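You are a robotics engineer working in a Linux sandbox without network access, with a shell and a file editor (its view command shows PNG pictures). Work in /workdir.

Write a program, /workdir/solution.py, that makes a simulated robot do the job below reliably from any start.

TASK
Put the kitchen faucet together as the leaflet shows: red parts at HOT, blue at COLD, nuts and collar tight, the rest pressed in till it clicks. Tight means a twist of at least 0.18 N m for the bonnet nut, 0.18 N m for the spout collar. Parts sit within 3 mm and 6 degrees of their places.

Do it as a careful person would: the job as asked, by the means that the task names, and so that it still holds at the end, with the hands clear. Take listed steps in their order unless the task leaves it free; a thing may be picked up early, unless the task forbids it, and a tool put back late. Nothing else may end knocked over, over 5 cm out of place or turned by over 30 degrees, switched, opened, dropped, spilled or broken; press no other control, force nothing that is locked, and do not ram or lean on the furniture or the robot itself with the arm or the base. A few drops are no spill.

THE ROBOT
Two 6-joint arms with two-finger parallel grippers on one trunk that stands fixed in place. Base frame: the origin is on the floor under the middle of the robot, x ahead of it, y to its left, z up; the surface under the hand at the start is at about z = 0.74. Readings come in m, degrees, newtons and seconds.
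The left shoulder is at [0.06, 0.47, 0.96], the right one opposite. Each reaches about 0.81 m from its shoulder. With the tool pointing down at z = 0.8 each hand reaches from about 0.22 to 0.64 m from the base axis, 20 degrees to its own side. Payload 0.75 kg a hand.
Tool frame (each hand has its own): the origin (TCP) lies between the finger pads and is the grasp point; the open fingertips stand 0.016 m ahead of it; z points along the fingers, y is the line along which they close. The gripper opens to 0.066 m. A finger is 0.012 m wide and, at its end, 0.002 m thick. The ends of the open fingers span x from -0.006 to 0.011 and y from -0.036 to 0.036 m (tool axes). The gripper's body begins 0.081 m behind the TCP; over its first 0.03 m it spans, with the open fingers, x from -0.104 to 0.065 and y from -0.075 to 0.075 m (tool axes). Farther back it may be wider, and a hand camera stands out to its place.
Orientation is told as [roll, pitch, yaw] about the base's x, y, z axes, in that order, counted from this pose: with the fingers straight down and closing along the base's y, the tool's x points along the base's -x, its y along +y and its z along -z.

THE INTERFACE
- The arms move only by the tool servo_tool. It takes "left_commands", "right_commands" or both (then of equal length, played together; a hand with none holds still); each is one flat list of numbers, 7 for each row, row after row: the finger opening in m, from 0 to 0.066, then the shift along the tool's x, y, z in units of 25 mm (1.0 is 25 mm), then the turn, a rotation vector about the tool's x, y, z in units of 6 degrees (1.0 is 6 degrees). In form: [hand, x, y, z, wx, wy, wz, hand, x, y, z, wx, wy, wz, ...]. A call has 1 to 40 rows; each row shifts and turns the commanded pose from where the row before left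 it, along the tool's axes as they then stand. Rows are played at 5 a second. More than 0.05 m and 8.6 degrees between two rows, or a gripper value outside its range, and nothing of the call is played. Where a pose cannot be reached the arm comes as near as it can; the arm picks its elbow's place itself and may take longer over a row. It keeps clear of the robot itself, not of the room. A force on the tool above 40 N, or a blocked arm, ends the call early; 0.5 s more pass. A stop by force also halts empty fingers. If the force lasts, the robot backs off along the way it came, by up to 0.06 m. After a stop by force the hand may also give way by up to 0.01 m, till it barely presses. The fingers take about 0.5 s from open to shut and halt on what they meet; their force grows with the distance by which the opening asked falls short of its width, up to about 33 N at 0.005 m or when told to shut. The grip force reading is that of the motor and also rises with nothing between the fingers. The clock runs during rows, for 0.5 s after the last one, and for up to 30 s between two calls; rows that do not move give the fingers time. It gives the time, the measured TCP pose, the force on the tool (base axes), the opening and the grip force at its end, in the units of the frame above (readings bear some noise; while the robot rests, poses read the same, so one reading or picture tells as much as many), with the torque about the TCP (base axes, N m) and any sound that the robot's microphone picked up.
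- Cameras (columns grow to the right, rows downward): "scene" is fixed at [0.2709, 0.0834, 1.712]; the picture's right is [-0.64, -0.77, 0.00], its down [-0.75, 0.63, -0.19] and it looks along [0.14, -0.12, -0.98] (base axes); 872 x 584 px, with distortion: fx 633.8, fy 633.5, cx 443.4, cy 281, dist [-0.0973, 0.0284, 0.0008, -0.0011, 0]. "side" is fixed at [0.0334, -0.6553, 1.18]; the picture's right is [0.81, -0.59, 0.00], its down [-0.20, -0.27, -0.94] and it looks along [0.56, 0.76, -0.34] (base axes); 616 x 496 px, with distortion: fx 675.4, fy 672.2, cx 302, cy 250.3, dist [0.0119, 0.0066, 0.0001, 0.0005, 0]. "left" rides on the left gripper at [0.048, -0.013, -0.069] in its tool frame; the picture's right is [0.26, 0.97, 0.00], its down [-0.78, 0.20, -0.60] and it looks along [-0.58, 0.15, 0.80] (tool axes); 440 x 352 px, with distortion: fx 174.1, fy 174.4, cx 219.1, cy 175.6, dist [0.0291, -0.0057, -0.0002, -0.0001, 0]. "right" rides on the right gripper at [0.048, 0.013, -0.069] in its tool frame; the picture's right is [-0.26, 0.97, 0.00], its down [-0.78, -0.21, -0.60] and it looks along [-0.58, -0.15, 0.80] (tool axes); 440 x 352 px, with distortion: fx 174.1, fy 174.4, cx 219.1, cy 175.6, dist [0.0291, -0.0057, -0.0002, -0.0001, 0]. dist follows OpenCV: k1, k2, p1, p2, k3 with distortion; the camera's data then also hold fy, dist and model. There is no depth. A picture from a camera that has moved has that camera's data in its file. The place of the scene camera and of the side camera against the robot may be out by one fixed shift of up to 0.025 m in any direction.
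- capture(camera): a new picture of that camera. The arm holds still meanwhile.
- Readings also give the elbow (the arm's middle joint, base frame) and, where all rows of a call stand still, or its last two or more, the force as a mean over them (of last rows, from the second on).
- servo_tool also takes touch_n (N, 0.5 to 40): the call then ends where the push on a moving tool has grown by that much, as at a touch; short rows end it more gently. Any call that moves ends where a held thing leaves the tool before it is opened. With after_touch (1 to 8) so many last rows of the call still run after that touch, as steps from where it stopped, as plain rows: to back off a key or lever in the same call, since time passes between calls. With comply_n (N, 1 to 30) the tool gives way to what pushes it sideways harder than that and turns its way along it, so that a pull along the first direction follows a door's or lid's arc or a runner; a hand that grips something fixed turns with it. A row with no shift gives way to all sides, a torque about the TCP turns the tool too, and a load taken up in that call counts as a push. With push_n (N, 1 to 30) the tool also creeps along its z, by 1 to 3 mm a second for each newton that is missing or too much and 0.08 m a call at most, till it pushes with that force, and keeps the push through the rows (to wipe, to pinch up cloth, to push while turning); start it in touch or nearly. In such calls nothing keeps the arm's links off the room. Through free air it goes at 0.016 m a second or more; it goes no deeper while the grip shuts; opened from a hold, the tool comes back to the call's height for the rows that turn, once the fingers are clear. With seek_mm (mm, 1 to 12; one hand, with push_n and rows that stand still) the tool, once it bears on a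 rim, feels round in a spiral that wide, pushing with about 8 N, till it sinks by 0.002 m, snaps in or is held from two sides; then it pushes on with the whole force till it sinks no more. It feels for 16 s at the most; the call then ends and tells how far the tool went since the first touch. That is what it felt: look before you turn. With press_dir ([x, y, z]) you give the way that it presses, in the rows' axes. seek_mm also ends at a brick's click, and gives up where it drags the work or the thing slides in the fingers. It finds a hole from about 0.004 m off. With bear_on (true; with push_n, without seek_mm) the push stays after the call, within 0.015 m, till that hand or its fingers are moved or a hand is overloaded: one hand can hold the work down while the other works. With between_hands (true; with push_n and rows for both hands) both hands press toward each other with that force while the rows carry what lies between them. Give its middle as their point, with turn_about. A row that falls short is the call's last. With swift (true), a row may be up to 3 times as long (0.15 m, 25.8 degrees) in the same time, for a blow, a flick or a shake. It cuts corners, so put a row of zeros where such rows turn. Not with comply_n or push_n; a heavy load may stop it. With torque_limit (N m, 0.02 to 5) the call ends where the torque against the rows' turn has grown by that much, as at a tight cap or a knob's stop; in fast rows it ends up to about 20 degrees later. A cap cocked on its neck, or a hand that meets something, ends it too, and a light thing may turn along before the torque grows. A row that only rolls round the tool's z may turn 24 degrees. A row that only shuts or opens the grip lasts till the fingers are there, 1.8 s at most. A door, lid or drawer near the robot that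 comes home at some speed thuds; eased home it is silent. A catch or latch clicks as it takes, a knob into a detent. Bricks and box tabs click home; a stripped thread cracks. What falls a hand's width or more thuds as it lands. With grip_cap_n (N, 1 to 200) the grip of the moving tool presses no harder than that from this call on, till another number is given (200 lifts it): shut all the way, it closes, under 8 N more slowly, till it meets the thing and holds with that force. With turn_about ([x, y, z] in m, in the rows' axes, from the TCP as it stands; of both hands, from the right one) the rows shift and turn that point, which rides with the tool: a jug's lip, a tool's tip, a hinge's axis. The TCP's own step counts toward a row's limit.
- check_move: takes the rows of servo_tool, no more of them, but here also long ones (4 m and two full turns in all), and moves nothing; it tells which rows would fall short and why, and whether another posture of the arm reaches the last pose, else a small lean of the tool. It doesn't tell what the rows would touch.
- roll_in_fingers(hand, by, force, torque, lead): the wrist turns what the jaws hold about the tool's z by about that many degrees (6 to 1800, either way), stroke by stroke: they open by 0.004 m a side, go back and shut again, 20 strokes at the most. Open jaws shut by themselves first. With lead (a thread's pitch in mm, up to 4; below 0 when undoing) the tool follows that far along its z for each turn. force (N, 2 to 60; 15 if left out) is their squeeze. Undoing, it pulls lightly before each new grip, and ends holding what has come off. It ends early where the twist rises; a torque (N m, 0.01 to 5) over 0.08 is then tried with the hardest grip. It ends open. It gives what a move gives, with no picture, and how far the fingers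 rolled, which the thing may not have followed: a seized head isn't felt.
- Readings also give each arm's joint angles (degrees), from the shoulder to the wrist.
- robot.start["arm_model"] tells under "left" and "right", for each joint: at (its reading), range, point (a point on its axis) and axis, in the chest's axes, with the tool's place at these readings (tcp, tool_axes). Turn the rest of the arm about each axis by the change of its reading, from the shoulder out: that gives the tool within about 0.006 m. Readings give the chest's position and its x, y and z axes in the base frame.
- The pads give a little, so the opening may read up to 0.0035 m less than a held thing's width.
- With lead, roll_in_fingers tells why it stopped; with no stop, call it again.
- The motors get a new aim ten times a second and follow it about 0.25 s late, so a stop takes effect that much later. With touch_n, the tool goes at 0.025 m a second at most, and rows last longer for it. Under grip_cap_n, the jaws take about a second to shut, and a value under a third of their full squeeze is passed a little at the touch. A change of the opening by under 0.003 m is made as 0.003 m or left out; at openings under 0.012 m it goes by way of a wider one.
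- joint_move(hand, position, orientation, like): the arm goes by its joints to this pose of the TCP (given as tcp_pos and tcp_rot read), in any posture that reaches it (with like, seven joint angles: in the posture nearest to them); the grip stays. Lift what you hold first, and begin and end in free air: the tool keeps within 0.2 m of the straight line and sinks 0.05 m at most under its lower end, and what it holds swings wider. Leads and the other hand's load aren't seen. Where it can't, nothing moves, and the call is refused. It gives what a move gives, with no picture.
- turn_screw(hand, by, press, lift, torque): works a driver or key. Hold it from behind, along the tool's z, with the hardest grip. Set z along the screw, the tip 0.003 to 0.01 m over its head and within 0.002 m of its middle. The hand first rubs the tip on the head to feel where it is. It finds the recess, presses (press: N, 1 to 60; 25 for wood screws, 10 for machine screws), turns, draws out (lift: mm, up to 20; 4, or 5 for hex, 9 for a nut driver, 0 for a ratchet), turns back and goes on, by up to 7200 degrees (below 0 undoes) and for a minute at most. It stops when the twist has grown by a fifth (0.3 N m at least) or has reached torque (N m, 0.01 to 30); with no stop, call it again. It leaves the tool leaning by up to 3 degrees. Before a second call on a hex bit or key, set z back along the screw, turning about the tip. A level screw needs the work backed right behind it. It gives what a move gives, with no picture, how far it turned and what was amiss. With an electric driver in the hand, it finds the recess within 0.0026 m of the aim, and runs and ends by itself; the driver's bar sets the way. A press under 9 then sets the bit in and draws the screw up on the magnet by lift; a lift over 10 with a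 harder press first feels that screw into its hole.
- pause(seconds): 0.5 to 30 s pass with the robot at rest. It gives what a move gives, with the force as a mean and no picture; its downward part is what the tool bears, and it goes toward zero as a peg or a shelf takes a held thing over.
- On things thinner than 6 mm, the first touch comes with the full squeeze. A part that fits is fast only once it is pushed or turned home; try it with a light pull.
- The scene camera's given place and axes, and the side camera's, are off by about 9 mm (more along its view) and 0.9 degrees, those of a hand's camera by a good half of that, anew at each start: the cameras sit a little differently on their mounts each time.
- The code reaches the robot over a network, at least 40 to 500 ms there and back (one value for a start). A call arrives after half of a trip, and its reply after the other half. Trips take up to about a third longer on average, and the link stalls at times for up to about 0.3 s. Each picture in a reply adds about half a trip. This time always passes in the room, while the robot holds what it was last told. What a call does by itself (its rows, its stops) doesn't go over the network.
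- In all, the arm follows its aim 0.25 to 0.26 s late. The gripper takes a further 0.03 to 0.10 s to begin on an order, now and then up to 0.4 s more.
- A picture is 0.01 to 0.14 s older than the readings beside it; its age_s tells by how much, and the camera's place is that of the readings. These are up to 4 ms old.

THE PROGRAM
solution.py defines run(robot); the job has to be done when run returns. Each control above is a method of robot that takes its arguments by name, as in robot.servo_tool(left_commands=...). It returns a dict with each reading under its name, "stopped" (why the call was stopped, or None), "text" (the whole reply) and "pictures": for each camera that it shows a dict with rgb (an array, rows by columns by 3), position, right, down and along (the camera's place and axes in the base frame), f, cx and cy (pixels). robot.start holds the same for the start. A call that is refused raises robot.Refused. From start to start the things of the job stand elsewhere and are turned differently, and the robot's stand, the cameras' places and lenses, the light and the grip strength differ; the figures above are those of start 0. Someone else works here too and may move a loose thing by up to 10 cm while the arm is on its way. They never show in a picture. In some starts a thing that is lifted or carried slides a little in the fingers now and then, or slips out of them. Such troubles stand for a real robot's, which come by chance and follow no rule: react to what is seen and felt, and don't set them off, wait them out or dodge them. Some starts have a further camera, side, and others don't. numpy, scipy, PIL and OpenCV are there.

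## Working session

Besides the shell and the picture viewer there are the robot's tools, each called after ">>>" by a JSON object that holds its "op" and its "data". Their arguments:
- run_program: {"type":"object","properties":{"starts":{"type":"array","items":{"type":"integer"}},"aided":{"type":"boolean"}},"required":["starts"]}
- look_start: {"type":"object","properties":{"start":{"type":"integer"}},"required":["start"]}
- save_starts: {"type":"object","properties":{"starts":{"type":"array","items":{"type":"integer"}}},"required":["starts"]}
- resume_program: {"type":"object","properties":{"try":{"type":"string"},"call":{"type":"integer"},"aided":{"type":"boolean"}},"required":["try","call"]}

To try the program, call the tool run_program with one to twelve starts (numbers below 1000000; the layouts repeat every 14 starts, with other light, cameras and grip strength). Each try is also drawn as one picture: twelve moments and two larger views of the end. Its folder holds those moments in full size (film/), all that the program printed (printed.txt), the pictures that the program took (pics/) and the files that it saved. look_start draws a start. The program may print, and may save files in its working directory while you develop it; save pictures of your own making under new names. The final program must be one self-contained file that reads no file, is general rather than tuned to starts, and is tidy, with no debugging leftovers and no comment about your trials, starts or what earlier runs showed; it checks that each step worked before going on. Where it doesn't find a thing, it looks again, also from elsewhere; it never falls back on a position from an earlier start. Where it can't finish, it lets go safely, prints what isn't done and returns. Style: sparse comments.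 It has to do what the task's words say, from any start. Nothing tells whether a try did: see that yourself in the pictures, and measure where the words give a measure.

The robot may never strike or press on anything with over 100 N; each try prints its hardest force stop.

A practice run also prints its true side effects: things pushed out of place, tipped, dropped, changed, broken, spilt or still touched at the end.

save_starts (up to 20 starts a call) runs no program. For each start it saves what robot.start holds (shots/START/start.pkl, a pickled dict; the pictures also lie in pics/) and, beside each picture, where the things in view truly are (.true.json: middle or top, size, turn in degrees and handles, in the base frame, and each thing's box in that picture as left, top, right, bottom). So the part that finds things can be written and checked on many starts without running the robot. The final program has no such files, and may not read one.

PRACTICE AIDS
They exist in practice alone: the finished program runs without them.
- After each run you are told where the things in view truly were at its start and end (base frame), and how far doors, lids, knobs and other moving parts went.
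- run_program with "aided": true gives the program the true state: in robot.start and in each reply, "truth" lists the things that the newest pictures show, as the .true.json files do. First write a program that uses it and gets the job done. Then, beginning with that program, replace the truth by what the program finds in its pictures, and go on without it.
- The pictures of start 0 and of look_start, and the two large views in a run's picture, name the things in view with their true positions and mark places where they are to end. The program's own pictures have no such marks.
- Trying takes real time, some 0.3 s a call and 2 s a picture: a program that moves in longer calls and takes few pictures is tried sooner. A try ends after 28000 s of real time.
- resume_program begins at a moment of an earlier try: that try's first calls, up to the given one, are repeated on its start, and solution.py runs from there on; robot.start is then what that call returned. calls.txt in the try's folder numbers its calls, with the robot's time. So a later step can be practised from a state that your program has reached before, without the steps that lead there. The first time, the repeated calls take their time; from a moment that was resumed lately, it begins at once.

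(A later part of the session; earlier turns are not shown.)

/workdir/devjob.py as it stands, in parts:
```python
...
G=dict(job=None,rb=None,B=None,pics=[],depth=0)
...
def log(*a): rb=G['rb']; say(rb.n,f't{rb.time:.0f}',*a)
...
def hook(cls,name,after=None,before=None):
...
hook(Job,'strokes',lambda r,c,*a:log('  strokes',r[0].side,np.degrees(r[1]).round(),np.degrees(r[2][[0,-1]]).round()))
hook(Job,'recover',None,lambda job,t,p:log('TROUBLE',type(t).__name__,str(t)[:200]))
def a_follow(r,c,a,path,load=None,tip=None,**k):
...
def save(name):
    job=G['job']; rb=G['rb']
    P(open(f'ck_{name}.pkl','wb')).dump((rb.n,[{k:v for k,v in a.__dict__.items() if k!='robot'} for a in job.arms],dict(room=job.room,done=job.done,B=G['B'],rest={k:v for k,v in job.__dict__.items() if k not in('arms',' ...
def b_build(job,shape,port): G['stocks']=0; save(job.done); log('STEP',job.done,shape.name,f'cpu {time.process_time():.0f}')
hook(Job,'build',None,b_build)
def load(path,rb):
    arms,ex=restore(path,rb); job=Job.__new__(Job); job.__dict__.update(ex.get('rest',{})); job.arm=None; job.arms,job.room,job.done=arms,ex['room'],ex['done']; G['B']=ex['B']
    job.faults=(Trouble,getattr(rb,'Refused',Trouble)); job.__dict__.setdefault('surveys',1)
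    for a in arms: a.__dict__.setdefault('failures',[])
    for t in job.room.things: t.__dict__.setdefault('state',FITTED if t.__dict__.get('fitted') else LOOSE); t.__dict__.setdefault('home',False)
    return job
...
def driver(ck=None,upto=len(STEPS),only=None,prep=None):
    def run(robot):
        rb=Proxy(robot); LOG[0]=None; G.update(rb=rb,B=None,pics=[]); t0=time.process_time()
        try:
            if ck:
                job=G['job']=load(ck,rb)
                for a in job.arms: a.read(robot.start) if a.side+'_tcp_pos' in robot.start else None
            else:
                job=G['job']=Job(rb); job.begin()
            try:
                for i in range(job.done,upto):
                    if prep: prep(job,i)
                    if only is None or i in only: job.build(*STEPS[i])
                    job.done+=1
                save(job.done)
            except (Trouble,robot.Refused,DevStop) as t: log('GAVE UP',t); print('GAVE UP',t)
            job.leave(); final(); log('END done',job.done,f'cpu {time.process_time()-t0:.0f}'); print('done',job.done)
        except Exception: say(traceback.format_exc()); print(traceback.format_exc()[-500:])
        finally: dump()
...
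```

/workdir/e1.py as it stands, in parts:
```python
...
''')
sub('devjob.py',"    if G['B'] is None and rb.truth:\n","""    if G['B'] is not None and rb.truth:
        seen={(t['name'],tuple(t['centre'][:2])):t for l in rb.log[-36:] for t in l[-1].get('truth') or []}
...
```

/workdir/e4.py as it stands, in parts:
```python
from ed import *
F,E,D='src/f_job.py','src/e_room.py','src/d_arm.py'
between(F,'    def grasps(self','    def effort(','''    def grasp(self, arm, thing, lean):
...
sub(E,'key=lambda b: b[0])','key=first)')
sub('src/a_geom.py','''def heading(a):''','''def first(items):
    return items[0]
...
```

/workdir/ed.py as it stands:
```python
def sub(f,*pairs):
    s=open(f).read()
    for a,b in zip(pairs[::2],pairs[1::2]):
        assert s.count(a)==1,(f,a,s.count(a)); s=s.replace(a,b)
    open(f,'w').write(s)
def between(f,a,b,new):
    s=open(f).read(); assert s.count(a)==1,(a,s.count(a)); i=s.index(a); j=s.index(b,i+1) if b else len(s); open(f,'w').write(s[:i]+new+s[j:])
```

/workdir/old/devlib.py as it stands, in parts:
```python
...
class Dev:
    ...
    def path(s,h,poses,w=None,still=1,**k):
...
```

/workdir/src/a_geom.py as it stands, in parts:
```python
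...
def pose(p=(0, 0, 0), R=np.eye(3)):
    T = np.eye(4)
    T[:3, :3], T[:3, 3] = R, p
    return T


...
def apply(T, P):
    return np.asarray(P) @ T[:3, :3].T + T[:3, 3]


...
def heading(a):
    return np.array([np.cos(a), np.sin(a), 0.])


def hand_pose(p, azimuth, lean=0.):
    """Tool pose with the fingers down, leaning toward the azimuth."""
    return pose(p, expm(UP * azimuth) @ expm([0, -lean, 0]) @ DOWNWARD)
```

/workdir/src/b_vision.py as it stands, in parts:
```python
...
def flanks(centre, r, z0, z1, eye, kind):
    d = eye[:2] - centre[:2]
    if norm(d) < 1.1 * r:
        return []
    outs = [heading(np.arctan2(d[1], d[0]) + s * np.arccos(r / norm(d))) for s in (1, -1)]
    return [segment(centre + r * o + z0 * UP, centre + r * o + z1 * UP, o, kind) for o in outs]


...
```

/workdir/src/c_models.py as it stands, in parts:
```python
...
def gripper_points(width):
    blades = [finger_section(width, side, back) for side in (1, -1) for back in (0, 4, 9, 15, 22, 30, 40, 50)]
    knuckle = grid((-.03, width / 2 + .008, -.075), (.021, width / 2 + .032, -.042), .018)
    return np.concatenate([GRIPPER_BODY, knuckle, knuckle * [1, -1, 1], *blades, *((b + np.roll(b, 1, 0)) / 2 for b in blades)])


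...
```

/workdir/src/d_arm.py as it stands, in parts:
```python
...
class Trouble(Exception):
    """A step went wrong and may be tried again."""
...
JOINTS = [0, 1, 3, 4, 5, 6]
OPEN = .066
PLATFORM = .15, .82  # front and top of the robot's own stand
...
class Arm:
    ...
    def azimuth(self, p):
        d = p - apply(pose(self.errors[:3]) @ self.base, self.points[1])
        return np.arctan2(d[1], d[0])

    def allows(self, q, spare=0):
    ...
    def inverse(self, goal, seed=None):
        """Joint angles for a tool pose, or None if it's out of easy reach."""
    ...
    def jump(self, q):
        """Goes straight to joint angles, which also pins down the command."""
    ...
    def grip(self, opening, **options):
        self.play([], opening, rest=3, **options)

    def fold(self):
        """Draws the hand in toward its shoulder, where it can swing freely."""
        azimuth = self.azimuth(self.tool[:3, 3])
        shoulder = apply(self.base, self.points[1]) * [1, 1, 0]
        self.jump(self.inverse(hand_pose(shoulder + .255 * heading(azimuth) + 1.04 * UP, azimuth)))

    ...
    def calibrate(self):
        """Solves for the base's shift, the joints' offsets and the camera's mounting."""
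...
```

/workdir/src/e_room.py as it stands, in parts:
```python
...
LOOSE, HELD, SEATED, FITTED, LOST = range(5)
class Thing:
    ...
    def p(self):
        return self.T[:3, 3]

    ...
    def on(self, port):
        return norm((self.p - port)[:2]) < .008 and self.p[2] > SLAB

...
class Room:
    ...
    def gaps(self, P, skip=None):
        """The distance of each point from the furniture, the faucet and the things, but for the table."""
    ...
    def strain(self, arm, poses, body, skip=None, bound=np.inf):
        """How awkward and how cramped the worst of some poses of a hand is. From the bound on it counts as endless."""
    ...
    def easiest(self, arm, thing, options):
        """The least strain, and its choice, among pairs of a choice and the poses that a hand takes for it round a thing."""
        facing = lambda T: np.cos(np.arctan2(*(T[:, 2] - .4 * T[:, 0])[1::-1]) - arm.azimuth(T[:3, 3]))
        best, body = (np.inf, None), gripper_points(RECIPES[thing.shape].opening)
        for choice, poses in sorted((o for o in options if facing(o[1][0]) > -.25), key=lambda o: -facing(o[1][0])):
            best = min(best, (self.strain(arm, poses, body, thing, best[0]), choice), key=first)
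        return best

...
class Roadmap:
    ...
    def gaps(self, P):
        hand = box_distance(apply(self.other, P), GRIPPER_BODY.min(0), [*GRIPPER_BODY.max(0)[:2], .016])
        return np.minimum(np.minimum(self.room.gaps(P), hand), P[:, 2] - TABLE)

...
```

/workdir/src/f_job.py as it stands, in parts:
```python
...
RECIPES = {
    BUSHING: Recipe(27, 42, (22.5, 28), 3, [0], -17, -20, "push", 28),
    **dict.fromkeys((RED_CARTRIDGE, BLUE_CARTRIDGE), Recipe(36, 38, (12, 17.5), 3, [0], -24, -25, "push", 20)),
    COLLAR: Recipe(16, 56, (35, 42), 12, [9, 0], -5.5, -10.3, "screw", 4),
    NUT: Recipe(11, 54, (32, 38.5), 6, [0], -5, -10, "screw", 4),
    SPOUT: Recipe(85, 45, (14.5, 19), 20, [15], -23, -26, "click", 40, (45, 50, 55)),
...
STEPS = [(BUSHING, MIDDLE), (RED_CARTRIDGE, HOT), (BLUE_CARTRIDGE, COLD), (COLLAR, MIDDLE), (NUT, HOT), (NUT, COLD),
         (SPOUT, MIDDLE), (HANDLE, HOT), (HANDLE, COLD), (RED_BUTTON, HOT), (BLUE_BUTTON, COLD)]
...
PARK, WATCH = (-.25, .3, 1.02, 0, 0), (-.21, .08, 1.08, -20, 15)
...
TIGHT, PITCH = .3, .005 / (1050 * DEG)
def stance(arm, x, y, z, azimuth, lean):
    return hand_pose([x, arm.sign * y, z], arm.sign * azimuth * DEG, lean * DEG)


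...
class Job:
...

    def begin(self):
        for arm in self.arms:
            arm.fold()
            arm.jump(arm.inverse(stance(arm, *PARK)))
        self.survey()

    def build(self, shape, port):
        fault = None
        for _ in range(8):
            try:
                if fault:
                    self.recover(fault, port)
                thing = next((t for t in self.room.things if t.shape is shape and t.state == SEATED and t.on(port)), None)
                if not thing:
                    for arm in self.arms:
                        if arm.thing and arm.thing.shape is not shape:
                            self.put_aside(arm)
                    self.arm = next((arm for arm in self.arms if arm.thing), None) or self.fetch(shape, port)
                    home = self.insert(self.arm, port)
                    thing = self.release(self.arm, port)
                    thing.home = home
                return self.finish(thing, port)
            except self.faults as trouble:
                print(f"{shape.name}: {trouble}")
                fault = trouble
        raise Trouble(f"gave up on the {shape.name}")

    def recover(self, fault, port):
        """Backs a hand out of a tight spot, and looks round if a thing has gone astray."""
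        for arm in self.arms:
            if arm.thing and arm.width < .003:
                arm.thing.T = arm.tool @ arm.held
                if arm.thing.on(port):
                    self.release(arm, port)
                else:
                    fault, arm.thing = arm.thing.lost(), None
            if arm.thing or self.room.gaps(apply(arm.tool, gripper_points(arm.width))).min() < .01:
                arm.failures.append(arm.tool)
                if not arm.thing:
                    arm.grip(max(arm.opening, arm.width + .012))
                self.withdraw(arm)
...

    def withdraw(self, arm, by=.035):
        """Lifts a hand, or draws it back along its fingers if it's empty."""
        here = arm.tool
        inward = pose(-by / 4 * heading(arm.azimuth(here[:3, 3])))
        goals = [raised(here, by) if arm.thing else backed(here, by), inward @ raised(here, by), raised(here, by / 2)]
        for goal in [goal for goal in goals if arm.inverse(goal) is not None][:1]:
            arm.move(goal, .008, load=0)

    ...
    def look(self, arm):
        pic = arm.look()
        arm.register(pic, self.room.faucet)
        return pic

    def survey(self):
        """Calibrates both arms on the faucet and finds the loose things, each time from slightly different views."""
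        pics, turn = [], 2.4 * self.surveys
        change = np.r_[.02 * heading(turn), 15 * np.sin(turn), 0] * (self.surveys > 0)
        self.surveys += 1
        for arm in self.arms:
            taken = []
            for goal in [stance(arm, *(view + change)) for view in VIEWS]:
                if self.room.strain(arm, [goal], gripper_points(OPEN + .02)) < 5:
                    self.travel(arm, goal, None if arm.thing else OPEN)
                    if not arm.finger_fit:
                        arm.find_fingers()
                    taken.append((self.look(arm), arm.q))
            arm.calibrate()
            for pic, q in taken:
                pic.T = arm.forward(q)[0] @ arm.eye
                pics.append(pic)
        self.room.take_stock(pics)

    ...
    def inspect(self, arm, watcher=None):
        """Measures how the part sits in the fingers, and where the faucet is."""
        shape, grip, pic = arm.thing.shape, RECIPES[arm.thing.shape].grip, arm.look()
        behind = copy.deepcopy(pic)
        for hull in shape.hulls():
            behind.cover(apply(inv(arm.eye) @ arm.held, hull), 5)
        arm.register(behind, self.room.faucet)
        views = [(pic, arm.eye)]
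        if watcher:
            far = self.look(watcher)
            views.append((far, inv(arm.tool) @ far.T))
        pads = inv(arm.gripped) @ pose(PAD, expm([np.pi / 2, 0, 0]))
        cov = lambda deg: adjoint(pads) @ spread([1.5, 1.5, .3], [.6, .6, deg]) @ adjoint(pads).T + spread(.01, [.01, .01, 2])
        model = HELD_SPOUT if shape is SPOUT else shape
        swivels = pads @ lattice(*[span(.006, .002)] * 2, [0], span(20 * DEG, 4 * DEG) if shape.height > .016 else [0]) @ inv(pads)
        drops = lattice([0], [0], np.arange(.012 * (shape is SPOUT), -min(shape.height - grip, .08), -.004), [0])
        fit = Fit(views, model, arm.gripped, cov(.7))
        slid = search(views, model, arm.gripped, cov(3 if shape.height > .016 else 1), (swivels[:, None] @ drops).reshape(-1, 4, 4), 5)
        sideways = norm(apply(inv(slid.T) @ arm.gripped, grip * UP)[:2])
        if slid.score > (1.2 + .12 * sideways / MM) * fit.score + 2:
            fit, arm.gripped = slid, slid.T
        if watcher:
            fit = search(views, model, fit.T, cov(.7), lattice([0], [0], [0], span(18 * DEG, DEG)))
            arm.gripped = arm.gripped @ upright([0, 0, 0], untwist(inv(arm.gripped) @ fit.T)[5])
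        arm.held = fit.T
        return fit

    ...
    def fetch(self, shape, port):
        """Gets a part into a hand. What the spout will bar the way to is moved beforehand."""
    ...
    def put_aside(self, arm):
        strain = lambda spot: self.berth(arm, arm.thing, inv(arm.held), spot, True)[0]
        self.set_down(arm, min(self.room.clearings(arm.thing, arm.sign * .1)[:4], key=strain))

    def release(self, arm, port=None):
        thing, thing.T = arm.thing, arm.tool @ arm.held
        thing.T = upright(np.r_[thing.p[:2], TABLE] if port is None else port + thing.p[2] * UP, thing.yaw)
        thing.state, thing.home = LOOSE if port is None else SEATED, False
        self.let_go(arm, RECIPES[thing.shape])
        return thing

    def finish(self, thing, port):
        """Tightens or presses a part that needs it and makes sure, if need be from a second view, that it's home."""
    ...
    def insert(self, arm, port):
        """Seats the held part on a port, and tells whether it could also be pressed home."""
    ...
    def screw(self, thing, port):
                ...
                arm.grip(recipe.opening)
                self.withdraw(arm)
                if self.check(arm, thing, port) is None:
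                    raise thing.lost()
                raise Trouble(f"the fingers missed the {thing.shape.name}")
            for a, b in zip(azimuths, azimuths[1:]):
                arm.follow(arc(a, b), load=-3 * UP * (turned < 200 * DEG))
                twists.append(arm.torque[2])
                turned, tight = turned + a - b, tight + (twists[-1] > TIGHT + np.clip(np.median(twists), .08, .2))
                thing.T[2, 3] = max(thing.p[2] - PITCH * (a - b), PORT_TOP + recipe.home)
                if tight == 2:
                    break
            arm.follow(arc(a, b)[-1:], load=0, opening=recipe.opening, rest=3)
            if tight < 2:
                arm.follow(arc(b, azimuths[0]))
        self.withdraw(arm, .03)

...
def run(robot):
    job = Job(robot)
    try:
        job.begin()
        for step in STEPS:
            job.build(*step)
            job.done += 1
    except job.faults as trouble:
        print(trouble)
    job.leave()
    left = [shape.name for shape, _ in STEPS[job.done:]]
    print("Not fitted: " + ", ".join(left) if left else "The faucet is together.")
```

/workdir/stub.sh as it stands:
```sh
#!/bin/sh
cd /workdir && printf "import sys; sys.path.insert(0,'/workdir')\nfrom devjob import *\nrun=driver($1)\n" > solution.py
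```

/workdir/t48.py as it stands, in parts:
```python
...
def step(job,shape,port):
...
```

```bash
cd /workdir; cat > e5.py <<'E'
from ed import *
F,E,D='src/f_job.py','src/e_room.py','src/d_arm.py'
between(F,'    def begin(self):','    def withdraw(','''    def begin(self):
        for arm in self.arms:
            arm.fold()
            arm.jump(arm.inverse(stance(arm, *PARK)))
        self.persist("finding the faucet", self.survey)

    def persist(self, name, action, *args):
        """Tries an action anew after each trouble, looking round first if a thing has gone astray."""
        astray = False
        for _ in range(8):
            try:
                if astray or any(t.state == LOST for t in self.room.things):
                    self.survey()
                    astray = False
                return action(*args)
            except self.faults as trouble:
                print(f"{name}: {trouble}")
                astray |= isinstance(trouble, Lost)
                for arm in self.arms:
                    with contextlib.suppress(*self.faults):
                        self.back_out(arm)
        raise Trouble(f"{name}: given up")

    def build(self, shape, port):
        thing = next((t for t in self.room.things if t.shape is shape and t.state == SEATED and t.on(port)), None)
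        if not thing:
            for arm in self.arms:
                if arm.thing and arm.thing.shape is not shape:
                    self.put_aside(arm)
            self.arm = next((arm for arm in self.arms if arm.thing), None) or self.fetch(shape, port)
            home = self.insert(self.arm, port)
            thing = self.release(self.arm, port)
            thing.home = home
        self.finish(thing, port)

    def back_out(self, arm):
        """Gives up a part that has left the fingers, and takes the hand out of a tight spot."""
        if arm.thing and arm.width < .003:
            thing, port = arm.thing, STEPS[self.done][1]
            thing.T = arm.tool @ arm.held
            if thing.on(port) and thing.p[2] < PORT_TOP + RECIPES[thing.shape].hover:
                self.release(arm, port)
            else:
                thing.state, arm.thing = LOST, None
        if arm.thing or self.room.gaps(apply(arm.tool, gripper_points(arm.width))).min() < .01:
            arm.failures.append(arm.tool)
            if not arm.thing:
                arm.grip(max(arm.opening, arm.width + .012))
            self.withdraw(arm)

''')
sub(F,'            job.build(*step)\n','            job.persist(step[0].name, job.build, *step)\n')
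sub(F,'''            arm.calibrate()
            for pic, q in taken:''','''            if len(arm.sightings) < 3 or not arm.finger_fit:
                raise Trouble(f"the {arm.side} camera hasn't made out the faucet and its own fingers")
            arm.calibrate()
            for pic, q in taken:''')
sub(F,'''                turned, tight = turned + a - b, tight + (twists[-1] > TIGHT + np.clip(np.median(twists), .08, .2))
''','''                turned += a - b
                tight += int(np.clip((twists[-1] - np.clip(np.median(twists), .08, .2)) / TIGHT, 0, 2))
''','if tight == 2:','if tight >= 2:')
sub(E,'''        facing = lambda T: np.cos(np.arctan2(*(T[:, 2] - .4 * T[:, 0])[1::-1]) - arm.azimuth(T[:3, 3]))
''','''        facing = lambda T: np.cos(bearing(T[:3, 2] - .4 * T[:3, 0]) - arm.azimuth(T[:3, 3]))
''')
sub('src/a_geom.py','''def hand_pose(''','''def bearing(d):
    return np.arctan2(d[1], d[0])


def hand_pose(''')
sub(D,'''        d = p - apply(pose(self.errors[:3]) @ self.base, self.points[1])
        return np.arctan2(d[1], d[0])
''','''        return bearing(p - apply(pose(self.errors[:3]) @ self.base, self.points[1]))
''')
sub('src/b_vision.py','heading(np.arctan2(d[1], d[0]) + s','heading(bearing(d) + s')
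sub('devjob.py',"hook(Job,'recover',None,lambda job,t,p:log('TROUBLE',type(t).__name__,str(t)[:200]))","lib.__dict__['print']=lambda *a:log('TROUBLE',*[str(x)[:200] for x in a]) if G['rb'] else print(*a)",
"def b_build(job,shape,port): G['stocks']=0; save(job.done); log('STEP',job.done,shape.name,f'cpu {time.process_time():.0f}')\nhook(Job,'build',None,b_build)","def b_build(job,shape,port): G['stocks']=0; save(job.done); log('STEP',job.done,shape.name,f'cpu {time.process_time():.0f}')",
"if only is None or i in only: job.build(*STEPS[i])","if only is None or i in only: b_build(job,*STEPS[i]); job.persist(STEPS[i][0].name,job.build,*STEPS[i])")
E
python e5.py; cat dev.py | head -40; grep -c "reg" runs/032_start63/out.txt; python - <<'E'
import sys; sys.path.insert(0,'/workdir')
from devjob import *
import glob
class R: pass
for r in sorted(glob.glob('/workdir/runs/032*')+glob.glob('/workdir/runs/029*')):
    j=load(r+'/ck_0.pkl',R()); print(r[-2:],[len(a.sightings) for a in j.arms],end='; ')
E
```

```text
from lib import *
import os,traceback
class Proxy:
    def __init__(s,robot): s._r=robot; s.start=robot.start; s.Refused=robot.Refused; s.n=0; s.log=[]; s.truth=robot.start.get('truth'); s.time=0
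    def __getattr__(s,name):
        def f(**k):
            s.n+=1
            r=getattr(s._r,name)(**k)
            if r.get('truth'): s.truth=r['truth']
            s.time=r.get('time',s.time)
            s.log.append((s.n,name,k,{a:b for a,b in r.items() if a not in('pictures',)}))
            return r
        return f
LOG=[None]
def say(*a):
    if LOG[0] is None: LOG[0]=open('out.txt','w')
    print(*a,file=LOG[0],flush=True)
def extras(r): return {k:str(v)[:110] for k,v in r.items() if not k.startswith(('left_','right_','chest','text','truth','pictures','time','stops so','stopped in')) and 'joints allow' not in k and v is not None}
def show(a,tag='',goal=None):
    T=a.tool; say(a.robot.n,f't{a.robot.time:.0f}',tag,a.side[0],'p',(T[:3,3]*1000).round(1) if goal is None else (a.miss(goal)*S6).round(1),'F',a.force.round(1),'M',a.torque.round(2),'w',round(a.width*1000,1),a.squeeze,'lag',np.degrees(a.q-a.aim).round(1),extras(a.reply) or '')
SHAPES={k:v for k,v in globals().items() if isinstance(v,(Part,Board))}
class P(pickle.Pickler):
    def persistent_id(s,o): return next((k for k,v in SHAPES.items() if v is o),None)
class U(pickle.Unpickler):
    def persistent_load(s,k): return SHAPES[k]
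    def find_class(s,m,n):
        if n in('Proxy','Robot') or m=='__main__': return type('Stub',(),{})
        return super().find_class(m,n)
def checkpoint(name,arms,**extra):
    rb=arms[0].robot
    P(open(f'ck_{name}.pkl','wb')).dump((rb.n,[{k:v for k,v in a.__dict__.items() if k!='robot'} for a in arms],extra)); say('CHECKPOINT',name,rb.n)
def restore(path,rb):
    n,ds,extra=U(open(path,'rb')).load(); rb.n=n; arms=[]
    for d in ds: a=Arm.__new__(Arm); a.__dict__.update(d); a.robot=rb; arms.append(a); a.__dict__.setdefault('load',np.zeros(6))
    return arms,extra
SHOTS=[]
def keep(pic,a,tag,**k): SHOTS.append(dict(tag=tag,side=a.side if a else None,pic=slim(pic),tool=a.tool if a else None,eye=a.eye if a else None,w=a.width if a else None,truth=a.robot.truth if a else None,**k))
def slim(pic): d=dict(pic.__dict__); d.pop('known',0); d['rgb']=d['rgb'].astype(np.float16); d['free']=d['free'].copy(); return d
def fat(d): p=Picture.__new__(Picture); p.__dict__.update(d); p.rgb=p.rgb.astype(np.float32); return p
def shots(run):
101
52 [8, 8]; 53 [8, 8]; 54 [8, 8]; 55 [8, 8]; 56 [8, 8]; 57 [8, 8]; 58 [8, 8]; 59 [8, 8]; 60 [8, 8]; 61 [8, 8]; 62 [8, 8]; 64 [8, 8]; 63 [8, 8]; 64 [8, 8]; 65 [8, 8]; 66 [8, 8]; 67 [8, 8]; 68 [8, 8]; 69 [8, 8]; 70 [8, 8]; 71 [8, 8]; 72 [8, 8]; 73 [8, 8]; 74 [8, 8]; 
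```

```bash
cd /workdir; cat > e6.py <<'E'
from ed import *
F,E,D='src/f_job.py','src/e_room.py','src/d_arm.py'
sub(F,"                if self.room.strain(arm, [goal], gripper_points(OPEN + .02)) < 5:","                if (arm.sightings or goal[2, 3] > 1) and self.room.strain(arm, [goal], gripper_points(OPEN + .02)) < 5:",
'''        shape, grip, pic = arm.thing.shape, RECIPES[arm.thing.shape].grip, arm.look()
''','''        shape, grip, pic = arm.thing.shape, RECIPES[arm.thing.shape].grip, arm.look()
        if arm.width < SHUT:
            raise Trouble("it has left the fingers")
''','arm.thing and arm.width < .003','arm.thing and arm.width < SHUT')
sub(D,'OPEN = .066','OPEN, SHUT = .066, .003')
E
python e6.py; ./stub.sh
```

```text
(no output)
```

>>> {"op": "run_program", "data": {"starts": [75,76,77,78,79,80,81,82,83,84,85,86], "aided": true}}

```text
start 75: the program ran to its end; ended at 1562 s after 895 calls; force stops 2, the hardest at 40 N; side effects: none; picture: runs/035_start75/film.png
truly, at the start (base frame, m): red valve cartridge middle [0.399, 0.23, 0.772], turned -84.0 degrees; blue valve cartridge middle [0.453, 0.236, 0.772], turned -84.0 degrees; spout bushing middle [0.397, -0.251, 0.778], turned -88.0 degrees; bonnet nut middle [0.309, 0.246, 0.749], turned -77.0 degrees; bonnet nut middle [0.314, 0.146, 0.749], turned -72.0 degrees; cross handle middle [0.413, 0.045, 0.756], turned -101.0 degrees; cross handle middle [0.358, -0.063, 0.756], turned -107.0 degrees; red index button middle [0.503, 0.241, 0.76], turned -84.0 degrees; blue index button middle [0.548, 0.246, 0.76], turned -84.0 degrees; spout collar middle [0.331, 0.059, 0.752], turned -89.0 degrees; gooseneck spout middle [0.49, -0.213, 0.852], turned -88.0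 degrees; spout board middle [0.473, -0.231, 0.762], turned -88.0 degrees; cartridge board middle [0.471, 0.238, 0.749], turned -84.0 degrees
truly, at the end (base frame, m): red valve cartridge middle [0.51, 0.101, 0.838], turned -98.0 degrees; blue valve cartridge middle [0.51, -0.102, 0.838], turned 167.0 degrees; spout bushing middle [0.51, 0.0, 0.829], turned -28.0 degrees; bonnet nut middle [0.51, 0.101, 0.834], turned -77.0 degrees; bonnet nut middle [0.51, -0.102, 0.834], turned -148.0 degrees; cross handle middle [0.51, 0.101, 0.866], turned -2.0 degrees; cross handle middle [0.51, -0.102, 0.866], turned 179.0 degrees; red index button middle [0.51, 0.101, 0.885], turned -115.0 degrees; blue index button middle [0.51, -0.102, 0.885], turned -160.0 degrees; spout collar middle [0.51, 0.0, 0.837], turned -117.0 degrees; gooseneck spout middle [0.455, 0.0, 0.918], turned -90.0 degrees; spout board middle [0.47, -0.236, 0.762], turned -89.0 degrees; cartridge board middle [0.468, 0.239, 0.749], turned -84.0 degrees
done 11

start 76: the program ran to its end; ended at 1649 s after 835 calls; force stops 0; side effects: none; picture: runs/035_start76/film.png
truly, at the start (base frame, m): red valve cartridge middle [0.424, 0.249, 0.772], turned -96.0 degrees; blue valve cartridge middle [0.479, 0.244, 0.772], turned -96.0 degrees; spout bushing middle [0.451, -0.301, 0.778], turned -69.0 degrees; bonnet nut middle [0.431, 0.135, 0.749], turned -101.0 degrees; bonnet nut middle [0.29, 0.086, 0.749], turned -59.0 degrees; cross handle middle [0.371, -0.064, 0.756], turned -94.0 degrees; cross handle middle [0.338, -0.18, 0.756], turned -34.0 degrees; red index button middle [0.529, 0.238, 0.76], turned -96.0 degrees; blue index button middle [0.574, 0.234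, 0.76], turned -96.0 degrees; spout collar middle [0.41, 0.062, 0.752], turned -65.0 degrees; gooseneck spout middle [0.527, -0.236, 0.852], turned -69.0 degrees; cartridge board middle [0.496, 0.242, 0.749], turned -96.0 degrees; spout board middle [0.516, -0.259, 0.762], turned -69.0 degrees
truly, at the end (base frame, m): red valve cartridge middle [0.51, 0.102, 0.838], turned -114.0 degrees; blue valve cartridge middle [0.51, -0.102, 0.838], turned -146.0 degrees; spout bushing middle [0.51, 0.0, 0.829], turned -28.0 degrees; bonnet nut middle [0.51, 0.101, 0.834], turned -166.0 degrees; bonnet nut middle [0.51, -0.102, 0.834], turned -106.0 degrees; cross handle middle [0.51, 0.101, 0.866], turned 2.0 degrees; cross handle middle [0.51, -0.102, 0.866], turned -1.0 degrees; red index button middle [0.51, 0.101, 0.885], turned -113.0 degrees; blue index button middle [0.51, -0.102, 0.885], turned -156.0 degrees; spout collar middle [0.51, 0.0, 0.837], turned -61.0 degrees; gooseneck spout middle [0.455, 0.0, 0.918], turned -90.0 degrees; spout board middle [0.51, -0.263, 0.762], turned -70.0 degrees; cartridge board middle [0.496, 0.242, 0.749], turned -96.0 degrees
done 11

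start 77: the program ran to its end; ended at 1563 s after 816 calls; force stops 0; side effects: none; picture: runs/035_start77/film.png
truly, at the start (base frame, m): red valve cartridge middle [0.416, 0.275, 0.772], turned -102.0 degrees; blue valve cartridge middle [0.47, 0.264, 0.772], turned -102.0 degrees; spout bushing middle [0.399, -0.24, 0.778], turned -97.0 degrees; bonnet nut middle [0.396, 0.153, 0.749], turned -125.0 degrees; bonnet nut middle [0.39, 0.073, 0.749], turned -67.0 degrees; cross handle middle [0.378, -0.045, 0.756], turned -78.0 degrees; cross handle middle [0.307, -0.147, 0.756], turned -65.0 degrees; red index button middle [0.519, 0.254, 0.76], turned -102.0 degrees; blue index button middle [0.563, 0.244, 0.76], turned -102.0 degrees; spout collar middle [0.297, -0.029, 0.752], turned -119.0 degrees; gooseneck spout middle [0.497, -0.218, 0.852], turned -97.0 degrees; spout board middle [0.477, -0.234, 0.762], turned -97.0 degrees; cartridge board middle [0.487, 0.26, 0.749], turned -102.0 degrees
truly, at the end (base frame, m): red valve cartridge middle [0.51, 0.101, 0.838], turned -104.0 degrees; blue valve cartridge middle [0.51, -0.102, 0.838], turned -150.0 degrees; spout bushing middle [0.51, 0.0, 0.829], turned -132.0 degrees; bonnet nut middle [0.51, 0.101, 0.834], turned -103.0 degrees; bonnet nut middle [0.51, -0.102, 0.834], turned -132.0 degrees; cross handle middle [0.51, 0.101, 0.866], turned -92.0 degrees; cross handle middle [0.51, -0.102, 0.866], turned -88.0 degrees; red index button middle [0.51, 0.101, 0.885], turned -103.0 degrees; blue index button middle [0.51, -0.102, 0.885], turned -149.0 degrees; spout collar middle [0.51, 0.0, 0.837], turned -125.0 degrees; gooseneck spout middle [0.455, -0.001, 0.918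], turned -90.0 degrees; spout board middle [0.474, -0.236, 0.762], turned -98.0 degrees; cartridge board middle [0.486, 0.261, 0.749], turned -101.0 degrees
done 11

start 78: the program ran to its end; ended at 1621 s after 990 calls; force stops 0; side effects: none; picture: runs/035_start78/film.png
truly, at the start (base frame, m): red valve cartridge middle [0.415, 0.28, 0.772], turned -89.0 degrees; blue valve cartridge middle [0.47, 0.281, 0.772], turned -89.0 degrees; spout bushing middle [0.345, -0.274, 0.778], turned -92.0 degrees; bonnet nut middle [0.349, 0.188, 0.749], turned -97.0 degrees; bonnet nut middle [0.29, 0.046, 0.749], turned -72.0 degrees; cross handle middle [0.416, 0.013, 0.756], turned -73.0 degrees; cross handle middle [0.307, -0.061, 0.756], turned -65.0 degrees; red index button middle [0.52, 0.282, 0.76], turned -89.0 degrees; blue index button middle [0.565, 0.283, 0.76], turned -89.0 degrees; spout collar middle [0.395, 0.119, 0.752], turned -66.0 degrees; gooseneck spout middle [0.441, -0.243, 0.852], turned -92.0 degrees; cartridge board middle [0.487, 0.281, 0.749], turned -89.0 degrees; spout board middle [0.422, -0.26, 0.762], turned -92.0 degrees
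truly, at the end (base frame, m): red valve cartridge middle [0.51, 0.101, 0.838], turned -103.0 degrees; blue valve cartridge middle [0.51, -0.102, 0.838], turned -163.0 degrees; spout bushing middle [0.51, 0.0, 0.829], turned -155.0 degrees; bonnet nut middle [0.51, 0.102, 0.834], turned -115.0 degrees; bonnet nut middle [0.51, -0.102, 0.834], turned -90.0 degrees; cross handle middle [0.51, 0.102, 0.866], turned 179.0 degrees; cross handle middle [0.51, -0.102, 0.866], turned 0.0 degrees; red index button middle [0.51, 0.102, 0.885], turned -133.0 degrees; blue index button middle [0.51, -0.102, 0.885], turned -89.0 degrees; spout collar middle [0.51, 0.0, 0.837], turned -102.0 degrees; gooseneck spout middle [0.455, 0.0, 0.918], turned -90.0 degrees; spout board middle [0.422, -0.261, 0.762], turned -92.0 degrees; cartridge board middle [0.481, 0.283, 0.749], turned -88.0 degrees
done 11

start 79: the program ran to its end; ended at 1202 s after 601 calls; force stops 0; side effects: none; picture: runs/035_start79/film.png
truly, at the start (base frame, m): red valve cartridge middle [0.416, 0.257, 0.772], turned -92.0 degrees; blue valve cartridge middle [0.47, 0.255, 0.772], turned -92.0 degrees; spout bushing middle [0.4, -0.236, 0.778], turned -85.0 degrees; bonnet nut middle [0.427, 0.128, 0.749], turned -73.0 degrees; bonnet nut middle [0.337, 0.136, 0.749], turned -77.0 degrees; cross handle middle [0.342, -0.071, 0.756], turned -118.0 degrees; cross handle middle [0.3, -0.219, 0.756], turned -69.0 degrees; red index button middle [0.52, 0.252, 0.76], turned -92.0 degrees; blue index button middle [0.565, 0.251, 0.76], turned -92.0 degrees; spout collar middle [0.405, 0.016, 0.752], turned -69.0 degrees; gooseneck spout middle [0.491, -0.194, 0.852], turned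 -85.0 degrees; spout board middle [0.474, -0.213, 0.762], turned -85.0 degrees; cartridge board middle [0.488, 0.254, 0.749], turned -92.0 degrees; faucet leaflet middle [0.715, 0.017, 0.873], turned -89.0 degrees
truly, at the end (base frame, m): red valve cartridge middle [0.416, 0.257, 0.772], turned -92.0 degrees; blue valve cartridge middle [0.47, 0.255, 0.772], turned -92.0 degrees; spout bushing middle [0.275, -0.146, 0.754], turned -59.0 degrees; bonnet nut middle [0.427, 0.128, 0.749], turned -73.0 degrees; bonnet nut middle [0.337, 0.136, 0.749], turned -77.0 degrees; cross handle middle [0.342, -0.071, 0.756], turned -118.0 degrees; cross handle middle [0.3, -0.219, 0.756], turned -69.0 degrees; red index button middle [0.52, 0.252, 0.76], turned -92.0 degrees; blue index button middle [0.565, 0.251, 0.76], turned -92.0 degrees; spout collar middle [0.405, 0.016, 0.752], turned -69.0 degrees; gooseneck spout middle [0.483, -0.193, 0.852], turned -87.0 degrees; spout board middle [0.466, -0.212, 0.762], turned -87.0 degrees; cartridge board middle [0.488, 0.254, 0.749], turned -92.0 degrees
GAVE UP spout bushing: given up
done 0

start 80: the program ran to its end; ended at 1682 s after 970 calls; force stops 0; side effects: none; picture: runs/035_start80/film.png
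truly, at the start (base frame, m): red valve cartridge middle [0.432, 0.237, 0.772], turned -83.0 degrees; blue valve cartridge middle [0.486, 0.244, 0.772], turned -83.0 degrees; spout bushing middle [0.453, -0.255, 0.778], turned -88.0 degrees; bonnet nut middle [0.326, 0.236, 0.749], turned -86.0 degrees; bonnet nut middle [0.32, 0.078, 0.749], turned -104.0 degrees; cross handle middle [0.392, -0.086, 0.756], turned -108.0 degrees; cross handle middle [0.316, -0.23, 0.756], turned -106.0 degrees; red index button middle [0.536, 0.25, 0.76], turned -83.0 degrees; blue index button middle [0.58, 0.256, 0.76], turned -83.0 degrees; spout collar middle [0.418, 0.099, 0.752], turned -91.0 degrees; gooseneck spout middle [0.546, -0.217, 0.852], turned -88.0 degrees; spout board middle [0.528, -0.236, 0.762], turned -88.0 degrees; cartridge board middle [0.504, 0.246, 0.749], turned -83.0 degrees
truly, at the end (base frame, m): red valve cartridge middle [0.51, 0.102, 0.838], turned -97.0 degrees; blue valve cartridge middle [0.51, -0.102, 0.838], turned -119.0 degrees; spout bushing middle [0.51, 0.0, 0.829], turned -97.0 degrees; bonnet nut middle [0.51, 0.101, 0.834], turned -85.0 degrees; bonnet nut middle [0.51, -0.102, 0.834], turned -159.0 degrees; cross handle middle [0.51, 0.101, 0.866], turned -1.0 degrees; cross handle middle [0.51, -0.102, 0.866], turned 179.0 degrees; red index button middle [0.51, 0.101, 0.885], turned -97.0 degrees; blue index button middle [0.51, -0.102, 0.885], turned -145.0 degrees; spout collar middle [0.51, 0.0, 0.837], turned -115.0 degrees; gooseneck spout middle [0.455, 0.0, 0.918], turned -90.0 degrees; cartridge board middle [0.501, 0.247, 0.749], turned -83.0 degrees; spout board middle [0.517, -0.237, 0.762], turned -90.0 degrees
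done 11

start 81: the program ran to its end; ended at 1373 s after 859 calls; force stops 0; side effects: none; picture: runs/035_start81/film.png
truly, at the start (base frame, m): red valve cartridge middle [0.4, 0.24, 0.772], turned -93.0 degrees; blue valve cartridge middle [0.455, 0.238, 0.772], turned -93.0 degrees; spout bushing middle [0.353, -0.278, 0.778], turned -88.0 degrees; bonnet nut middle [0.414, 0.086, 0.749], turned -97.0 degrees; bonnet nut middle [0.307, 0.006, 0.749], turned -70.0 degrees; cross handle middle [0.407, -0.078, 0.756], turned -75.0 degrees; cross handle middle [0.316, -0.15, 0.756], turned -89.0 degrees; red index button middle [0.505, 0.235, 0.76], turned -93.0 degrees; blue index button middle [0.55, 0.233, 0.76], turned -93.0 degrees; spout collar middle [0.41, 0.02, 0.752], turned -56.0 degrees; gooseneck spout middle [0.446, -0.241, 0.852], turned -88.0 degrees; spout board middle [0.428, -0.259, 0.762], turned -88.0 degrees; cartridge board middle [0.473, 0.237, 0.749], turned -93.0 degrees; faucet leaflet middle [0.719, 0.031, 0.873], turned -94.0 degrees
truly, at the end (base frame, m): red valve cartridge middle [0.51, 0.102, 0.838], turned -107.0 degrees; blue valve cartridge middle [0.51, -0.101, 0.838], turned -141.0 degrees; spout bushing middle [0.51, 0.0, 0.829], turned -147.0 degrees; bonnet nut middle [0.51, 0.102, 0.834], turned -149.0 degrees; bonnet nut middle [0.51, -0.102, 0.834], turned -99.0 degrees; cross handle middle [0.51, 0.102, 0.866], turned 90.0 degrees; cross handle middle [0.51, -0.102, 0.866], turned -90.0 degrees; red index button middle [0.51, 0.102, 0.885], turned -122.0 degrees; blue index button middle [0.51, -0.102, 0.885], turned -151.0 degrees; spout collar middle [0.51, 0.0, 0.837], turned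 -94.0 degrees; gooseneck spout middle [0.455, 0.0, 0.918], turned -90.0 degrees; spout board middle [0.425, -0.261, 0.762], turned -89.0 degrees; cartridge board middle [0.472, 0.239, 0.749], turned -93.0 degrees
done 11

start 82: the program ran to its end; ended at 1512 s after 932 calls; force stops 0; side effects: none; picture: runs/035_start82/film.png
truly, at the start (base frame, m): red valve cartridge middle [0.406, 0.237, 0.772], turned -94.0 degrees; blue valve cartridge middle [0.461, 0.233, 0.772], turned -94.0 degrees; spout bushing middle [0.438, -0.242, 0.778], turned -85.0 degrees; bonnet nut middle [0.408, 0.13, 0.749], turned -92.0 degrees; bonnet nut middle [0.308, 0.009, 0.749], turned -58.0 degrees; cross handle middle [0.332, -0.085, 0.756], turned -102.0 degrees; cross handle middle [0.358, -0.189, 0.756], turned -73.0 degrees; red index button middle [0.511, 0.229, 0.76], turned -94.0 degrees; blue index button middle [0.556, 0.226, 0.76], turned -94.0 degrees; spout collar middle [0.409, -0.024, 0.752], turned -101.0 degrees; gooseneck spout middle [0.529, -0.2, 0.852], turned -85.0 degrees; cartridge board middle [0.478, 0.232, 0.749], turned -94.0 degrees; spout board middle [0.512, -0.219, 0.762], turned -85.0 degrees
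truly, at the end (base frame, m): red valve cartridge middle [0.51, 0.102, 0.838], turned -109.0 degrees; blue valve cartridge middle [0.51, -0.102, 0.838], turned 174.0 degrees; spout bushing middle [0.51, 0.0, 0.829], turned -132.0 degrees; bonnet nut middle [0.51, 0.101, 0.834], turned -115.0 degrees; bonnet nut middle [0.51, -0.102, 0.834], turned -116.0 degrees; cross handle middle [0.51, 0.101, 0.866], turned -91.0 degrees; cross handle middle [0.51, -0.102, 0.866], turned -88.0 degrees; red index button middle [0.51, 0.101, 0.885], turned -110.0 degrees; blue index button middle [0.51, -0.102, 0.885], turned -140.0 degrees; spout collar middle [0.51, 0.0, 0.837], turned -125.0 degrees; gooseneck spout middle [0.455, 0.0, 0.918], turned -90.0 degrees; cartridge board middle [0.477, 0.233, 0.749], turned -94.0 degrees; spout board middle [0.509, -0.222, 0.762], turned -85.0 degrees
done 11

start 83: the program ran to its end; ended at 1933 s after 1053 calls; force stops 0; side effects: none; picture: runs/035_start83/film.png
truly, at the start (base frame, m): red valve cartridge middle [0.351, 0.281, 0.772], turned -91.0 degrees; blue valve cartridge middle [0.406, 0.28, 0.772], turned -91.0 degrees; spout bushing middle [0.453, -0.275, 0.778], turned -79.0 degrees; bonnet nut middle [0.394, 0.17, 0.749], turned -111.0 degrees; bonnet nut middle [0.417, 0.021, 0.749], turned -85.0 degrees; cross handle middle [0.396, -0.088, 0.756], turned -85.0 degrees; cross handle middle [0.371, -0.169, 0.756], turned -102.0 degrees; red index button middle [0.456, 0.279, 0.76], turned -91.0 degrees; blue index button middle [0.501, 0.278, 0.76], turned -91.0 degrees; spout collar middle [0.332, 0.036, 0.752], turned -81.0 degrees; gooseneck spout middle [0.54, -0.224, 0.852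], turned -79.0 degrees; cartridge board middle [0.424, 0.28, 0.749], turned -91.0 degrees; spout board middle [0.525, -0.246, 0.762], turned -79.0 degrees
truly, at the end (base frame, m): red valve cartridge middle [0.51, 0.102, 0.838], turned -90.0 degrees; blue valve cartridge middle [0.51, -0.102, 0.838], turned -136.0 degrees; spout bushing middle [0.51, 0.0, 0.829], turned -30.0 degrees; bonnet nut middle [0.51, 0.102, 0.834], turned -114.0 degrees; bonnet nut middle [0.51, -0.102, 0.834], turned -59.0 degrees; cross handle middle [0.51, 0.102, 0.866], turned -90.0 degrees; cross handle middle [0.51, -0.102, 0.866], turned -91.0 degrees; red index button middle [0.51, 0.102, 0.885], turned -106.0 degrees; blue index button middle [0.346, -0.093, 0.75], turned -119.0 degrees; spout collar middle [0.51, 0.0, 0.837], turned -115.0 degrees; gooseneck spout middle [0.455, -0.001, 0.918], turned -89.0 degrees; cartridge board middle [0.42, 0.28, 0.749], turned -91.0 degrees; spout board middle [0.521, -0.248, 0.762], turned -79.0 degrees
GAVE UP dev: enough surveys
done 10

start 84: the program ran to its end; ended at 1626 s after 834 calls; force stops 0; side effects: none; picture: runs/035_start84/film.png
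truly, at the start (base frame, m): red valve cartridge middle [0.429, 0.197, 0.772], turned -62.0 degrees; blue valve cartridge middle [0.478, 0.223, 0.772], turned -62.0 degrees; spout bushing middle [0.423, -0.247, 0.778], turned -91.0 degrees; bonnet nut middle [0.29, 0.197, 0.749], turned -89.0 degrees; bonnet nut middle [0.347, 0.052, 0.749], turned -88.0 degrees; cross handle middle [0.415, 0.003, 0.756], turned -98.0 degrees; cross handle middle [0.362, -0.123, 0.756], turned -56.0 degrees; red index button middle [0.522, 0.247, 0.76], turned -62.0 degrees; blue index button middle [0.562, 0.268, 0.76], turned -62.0 degrees; spout collar middle [0.289, -0.029, 0.752], turned -75.0 degrees; gooseneck spout middle [0.518, -0.215, 0.852], turned -91.0 degrees; spout board middle [0.499, -0.233, 0.762], turned -91.0 degrees; cartridge board middle [0.493, 0.231, 0.749], turned -62.0 degrees
truly, at the end (base frame, m): red valve cartridge middle [0.51, 0.102, 0.838], turned -77.0 degrees; blue valve cartridge middle [0.51, -0.101, 0.838], turned -137.0 degrees; spout bushing middle [0.51, -0.001, 0.829], turned -123.0 degrees; bonnet nut middle [0.51, 0.101, 0.834], turned -93.0 degrees; bonnet nut middle [0.51, -0.102, 0.834], turned -153.0 degrees; cross handle middle [0.51, 0.101, 0.866], turned 2.0 degrees; cross handle middle [0.51, -0.102, 0.866], turned -88.0 degrees; red index button middle [0.51, 0.101, 0.885], turned -92.0 degrees; blue index button middle [0.51, -0.102, 0.885], turned -151.0 degrees; spout collar middle [0.51, 0.0, 0.837], turned -28.0 degrees; gooseneck spout middle [0.455, -0.004, 0.918], turned -86.0 degrees; spout board middle [0.492, -0.234, 0.762], turned -93.0 degrees; cartridge board middle [0.493, 0.232, 0.749], turned -62.0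 degrees
done 11

start 85: the program ran to its end; ended at 1357 s after 838 calls; force stops 0; side effects: none; picture: runs/035_start85/film.png
truly, at the start (base frame, m): red valve cartridge middle [0.406, 0.26, 0.772], turned -98.0 degrees; blue valve cartridge middle [0.46, 0.252, 0.772], turned -98.0 degrees; spout bushing middle [0.406, -0.261, 0.778], turned -86.0 degrees; bonnet nut middle [0.423, 0.142, 0.749], turned -104.0 degrees; bonnet nut middle [0.35, 0.131, 0.749], turned -80.0 degrees; cross handle middle [0.34, -0.067, 0.756], turned -70.0 degrees; cross handle middle [0.332, -0.157, 0.756], turned -89.0 degrees; red index button middle [0.51, 0.245, 0.76], turned -98.0 degrees; blue index button middle [0.554, 0.239, 0.76], turned -98.0 degrees; spout collar middle [0.331, 0.022, 0.752], turned -85.0 degrees; gooseneck spout middle [0.498, -0.221, 0.852], turned -86.0 degrees; spout board middle [0.48, -0.24, 0.762], turned -86.0 degrees; cartridge board middle [0.477, 0.25, 0.749], turned -98.0 degrees
truly, at the end (base frame, m): red valve cartridge middle [0.51, 0.102, 0.838], turned -117.0 degrees; blue valve cartridge middle [0.51, -0.102, 0.838], turned -177.0 degrees; spout bushing middle [0.51, 0.0, 0.829], turned -26.0 degrees; bonnet nut middle [0.51, 0.102, 0.834], turned -136.0 degrees; bonnet nut middle [0.51, -0.102, 0.834], turned -129.0 degrees; cross handle middle [0.51, 0.102, 0.866], turned -88.0 degrees; cross handle middle [0.51, -0.102, 0.866], turned -92.0 degrees; red index button middle [0.51, 0.102, 0.885], turned -115.0 degrees; blue index button middle [0.51, -0.102, 0.885], turned -126.0 degrees; spout collar middle [0.51, 0.0, 0.837], turned -118.0 degrees; gooseneck spout middle [0.455, 0.0,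 0.918], turned -90.0 degrees; spout board middle [0.478, -0.241, 0.762], turned -87.0 degrees; cartridge board middle [0.476, 0.25, 0.749], turned -98.0 degrees
done 11

start 86: the program ran to its end; ended at 2039 s after 1035 calls; force stops 0; side effects: none; picture: runs/035_start86/film.png
truly, at the start (base frame, m): red valve cartridge middle [0.42, 0.249, 0.772], turned -89.0 degrees; blue valve cartridge middle [0.475, 0.25, 0.772], turned -89.0 degrees; spout bushing middle [0.426, -0.229, 0.778], turned -97.0 degrees; bonnet nut middle [0.338, 0.261, 0.749], turned -81.0 degrees; bonnet nut middle [0.293, 0.108, 0.749], turned -53.0 degrees; cross handle middle [0.384, -0.084, 0.756], turned -116.0 degrees; cross handle middle [0.343, -0.204, 0.756], turned -58.0 degrees; red index button middle [0.524, 0.251, 0.76], turned -89.0 degrees; blue index button middle [0.569, 0.252, 0.76], turned -89.0 degrees; spout collar middle [0.319, 0.038, 0.752], turned -105.0 degrees; gooseneck spout middle [0.524, -0.207, 0.852], turned -97.0 degrees; cartridge board middle [0.492, 0.251, 0.749], turned -89.0 degrees; spout board middle [0.504, -0.223, 0.762], turned -97.0 degrees
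truly, at the end (base frame, m): red valve cartridge middle [0.51, 0.101, 0.838], turned -103.0 degrees; blue valve cartridge middle [0.51, -0.102, 0.838], turned -178.0 degrees; spout bushing middle [0.51, 0.0, 0.829], turned -130.0 degrees; bonnet nut middle [0.51, 0.101, 0.834], turned -113.0 degrees; bonnet nut middle [0.51, -0.102, 0.834], turned -115.0 degrees; cross handle middle [0.51, 0.101, 0.866], turned -92.0 degrees; cross handle middle [0.51, -0.102, 0.866], turned -90.0 degrees; red index button middle [0.51, 0.101, 0.885], turned -119.0 degrees; blue index button middle [0.51, -0.102, 0.885], turned -180.0 degrees; spout collar middle [0.51, 0.0, 0.837], turned -63.0 degrees; gooseneck spout middle [0.455, 0.001, 0.918], turned -91.0 degrees; cartridge board middle [0.493, 0.251, 0.749], turned -89.0 degrees; spout board middle [0.501, -0.224, 0.762], turned -98.0 degrees
done 11
```

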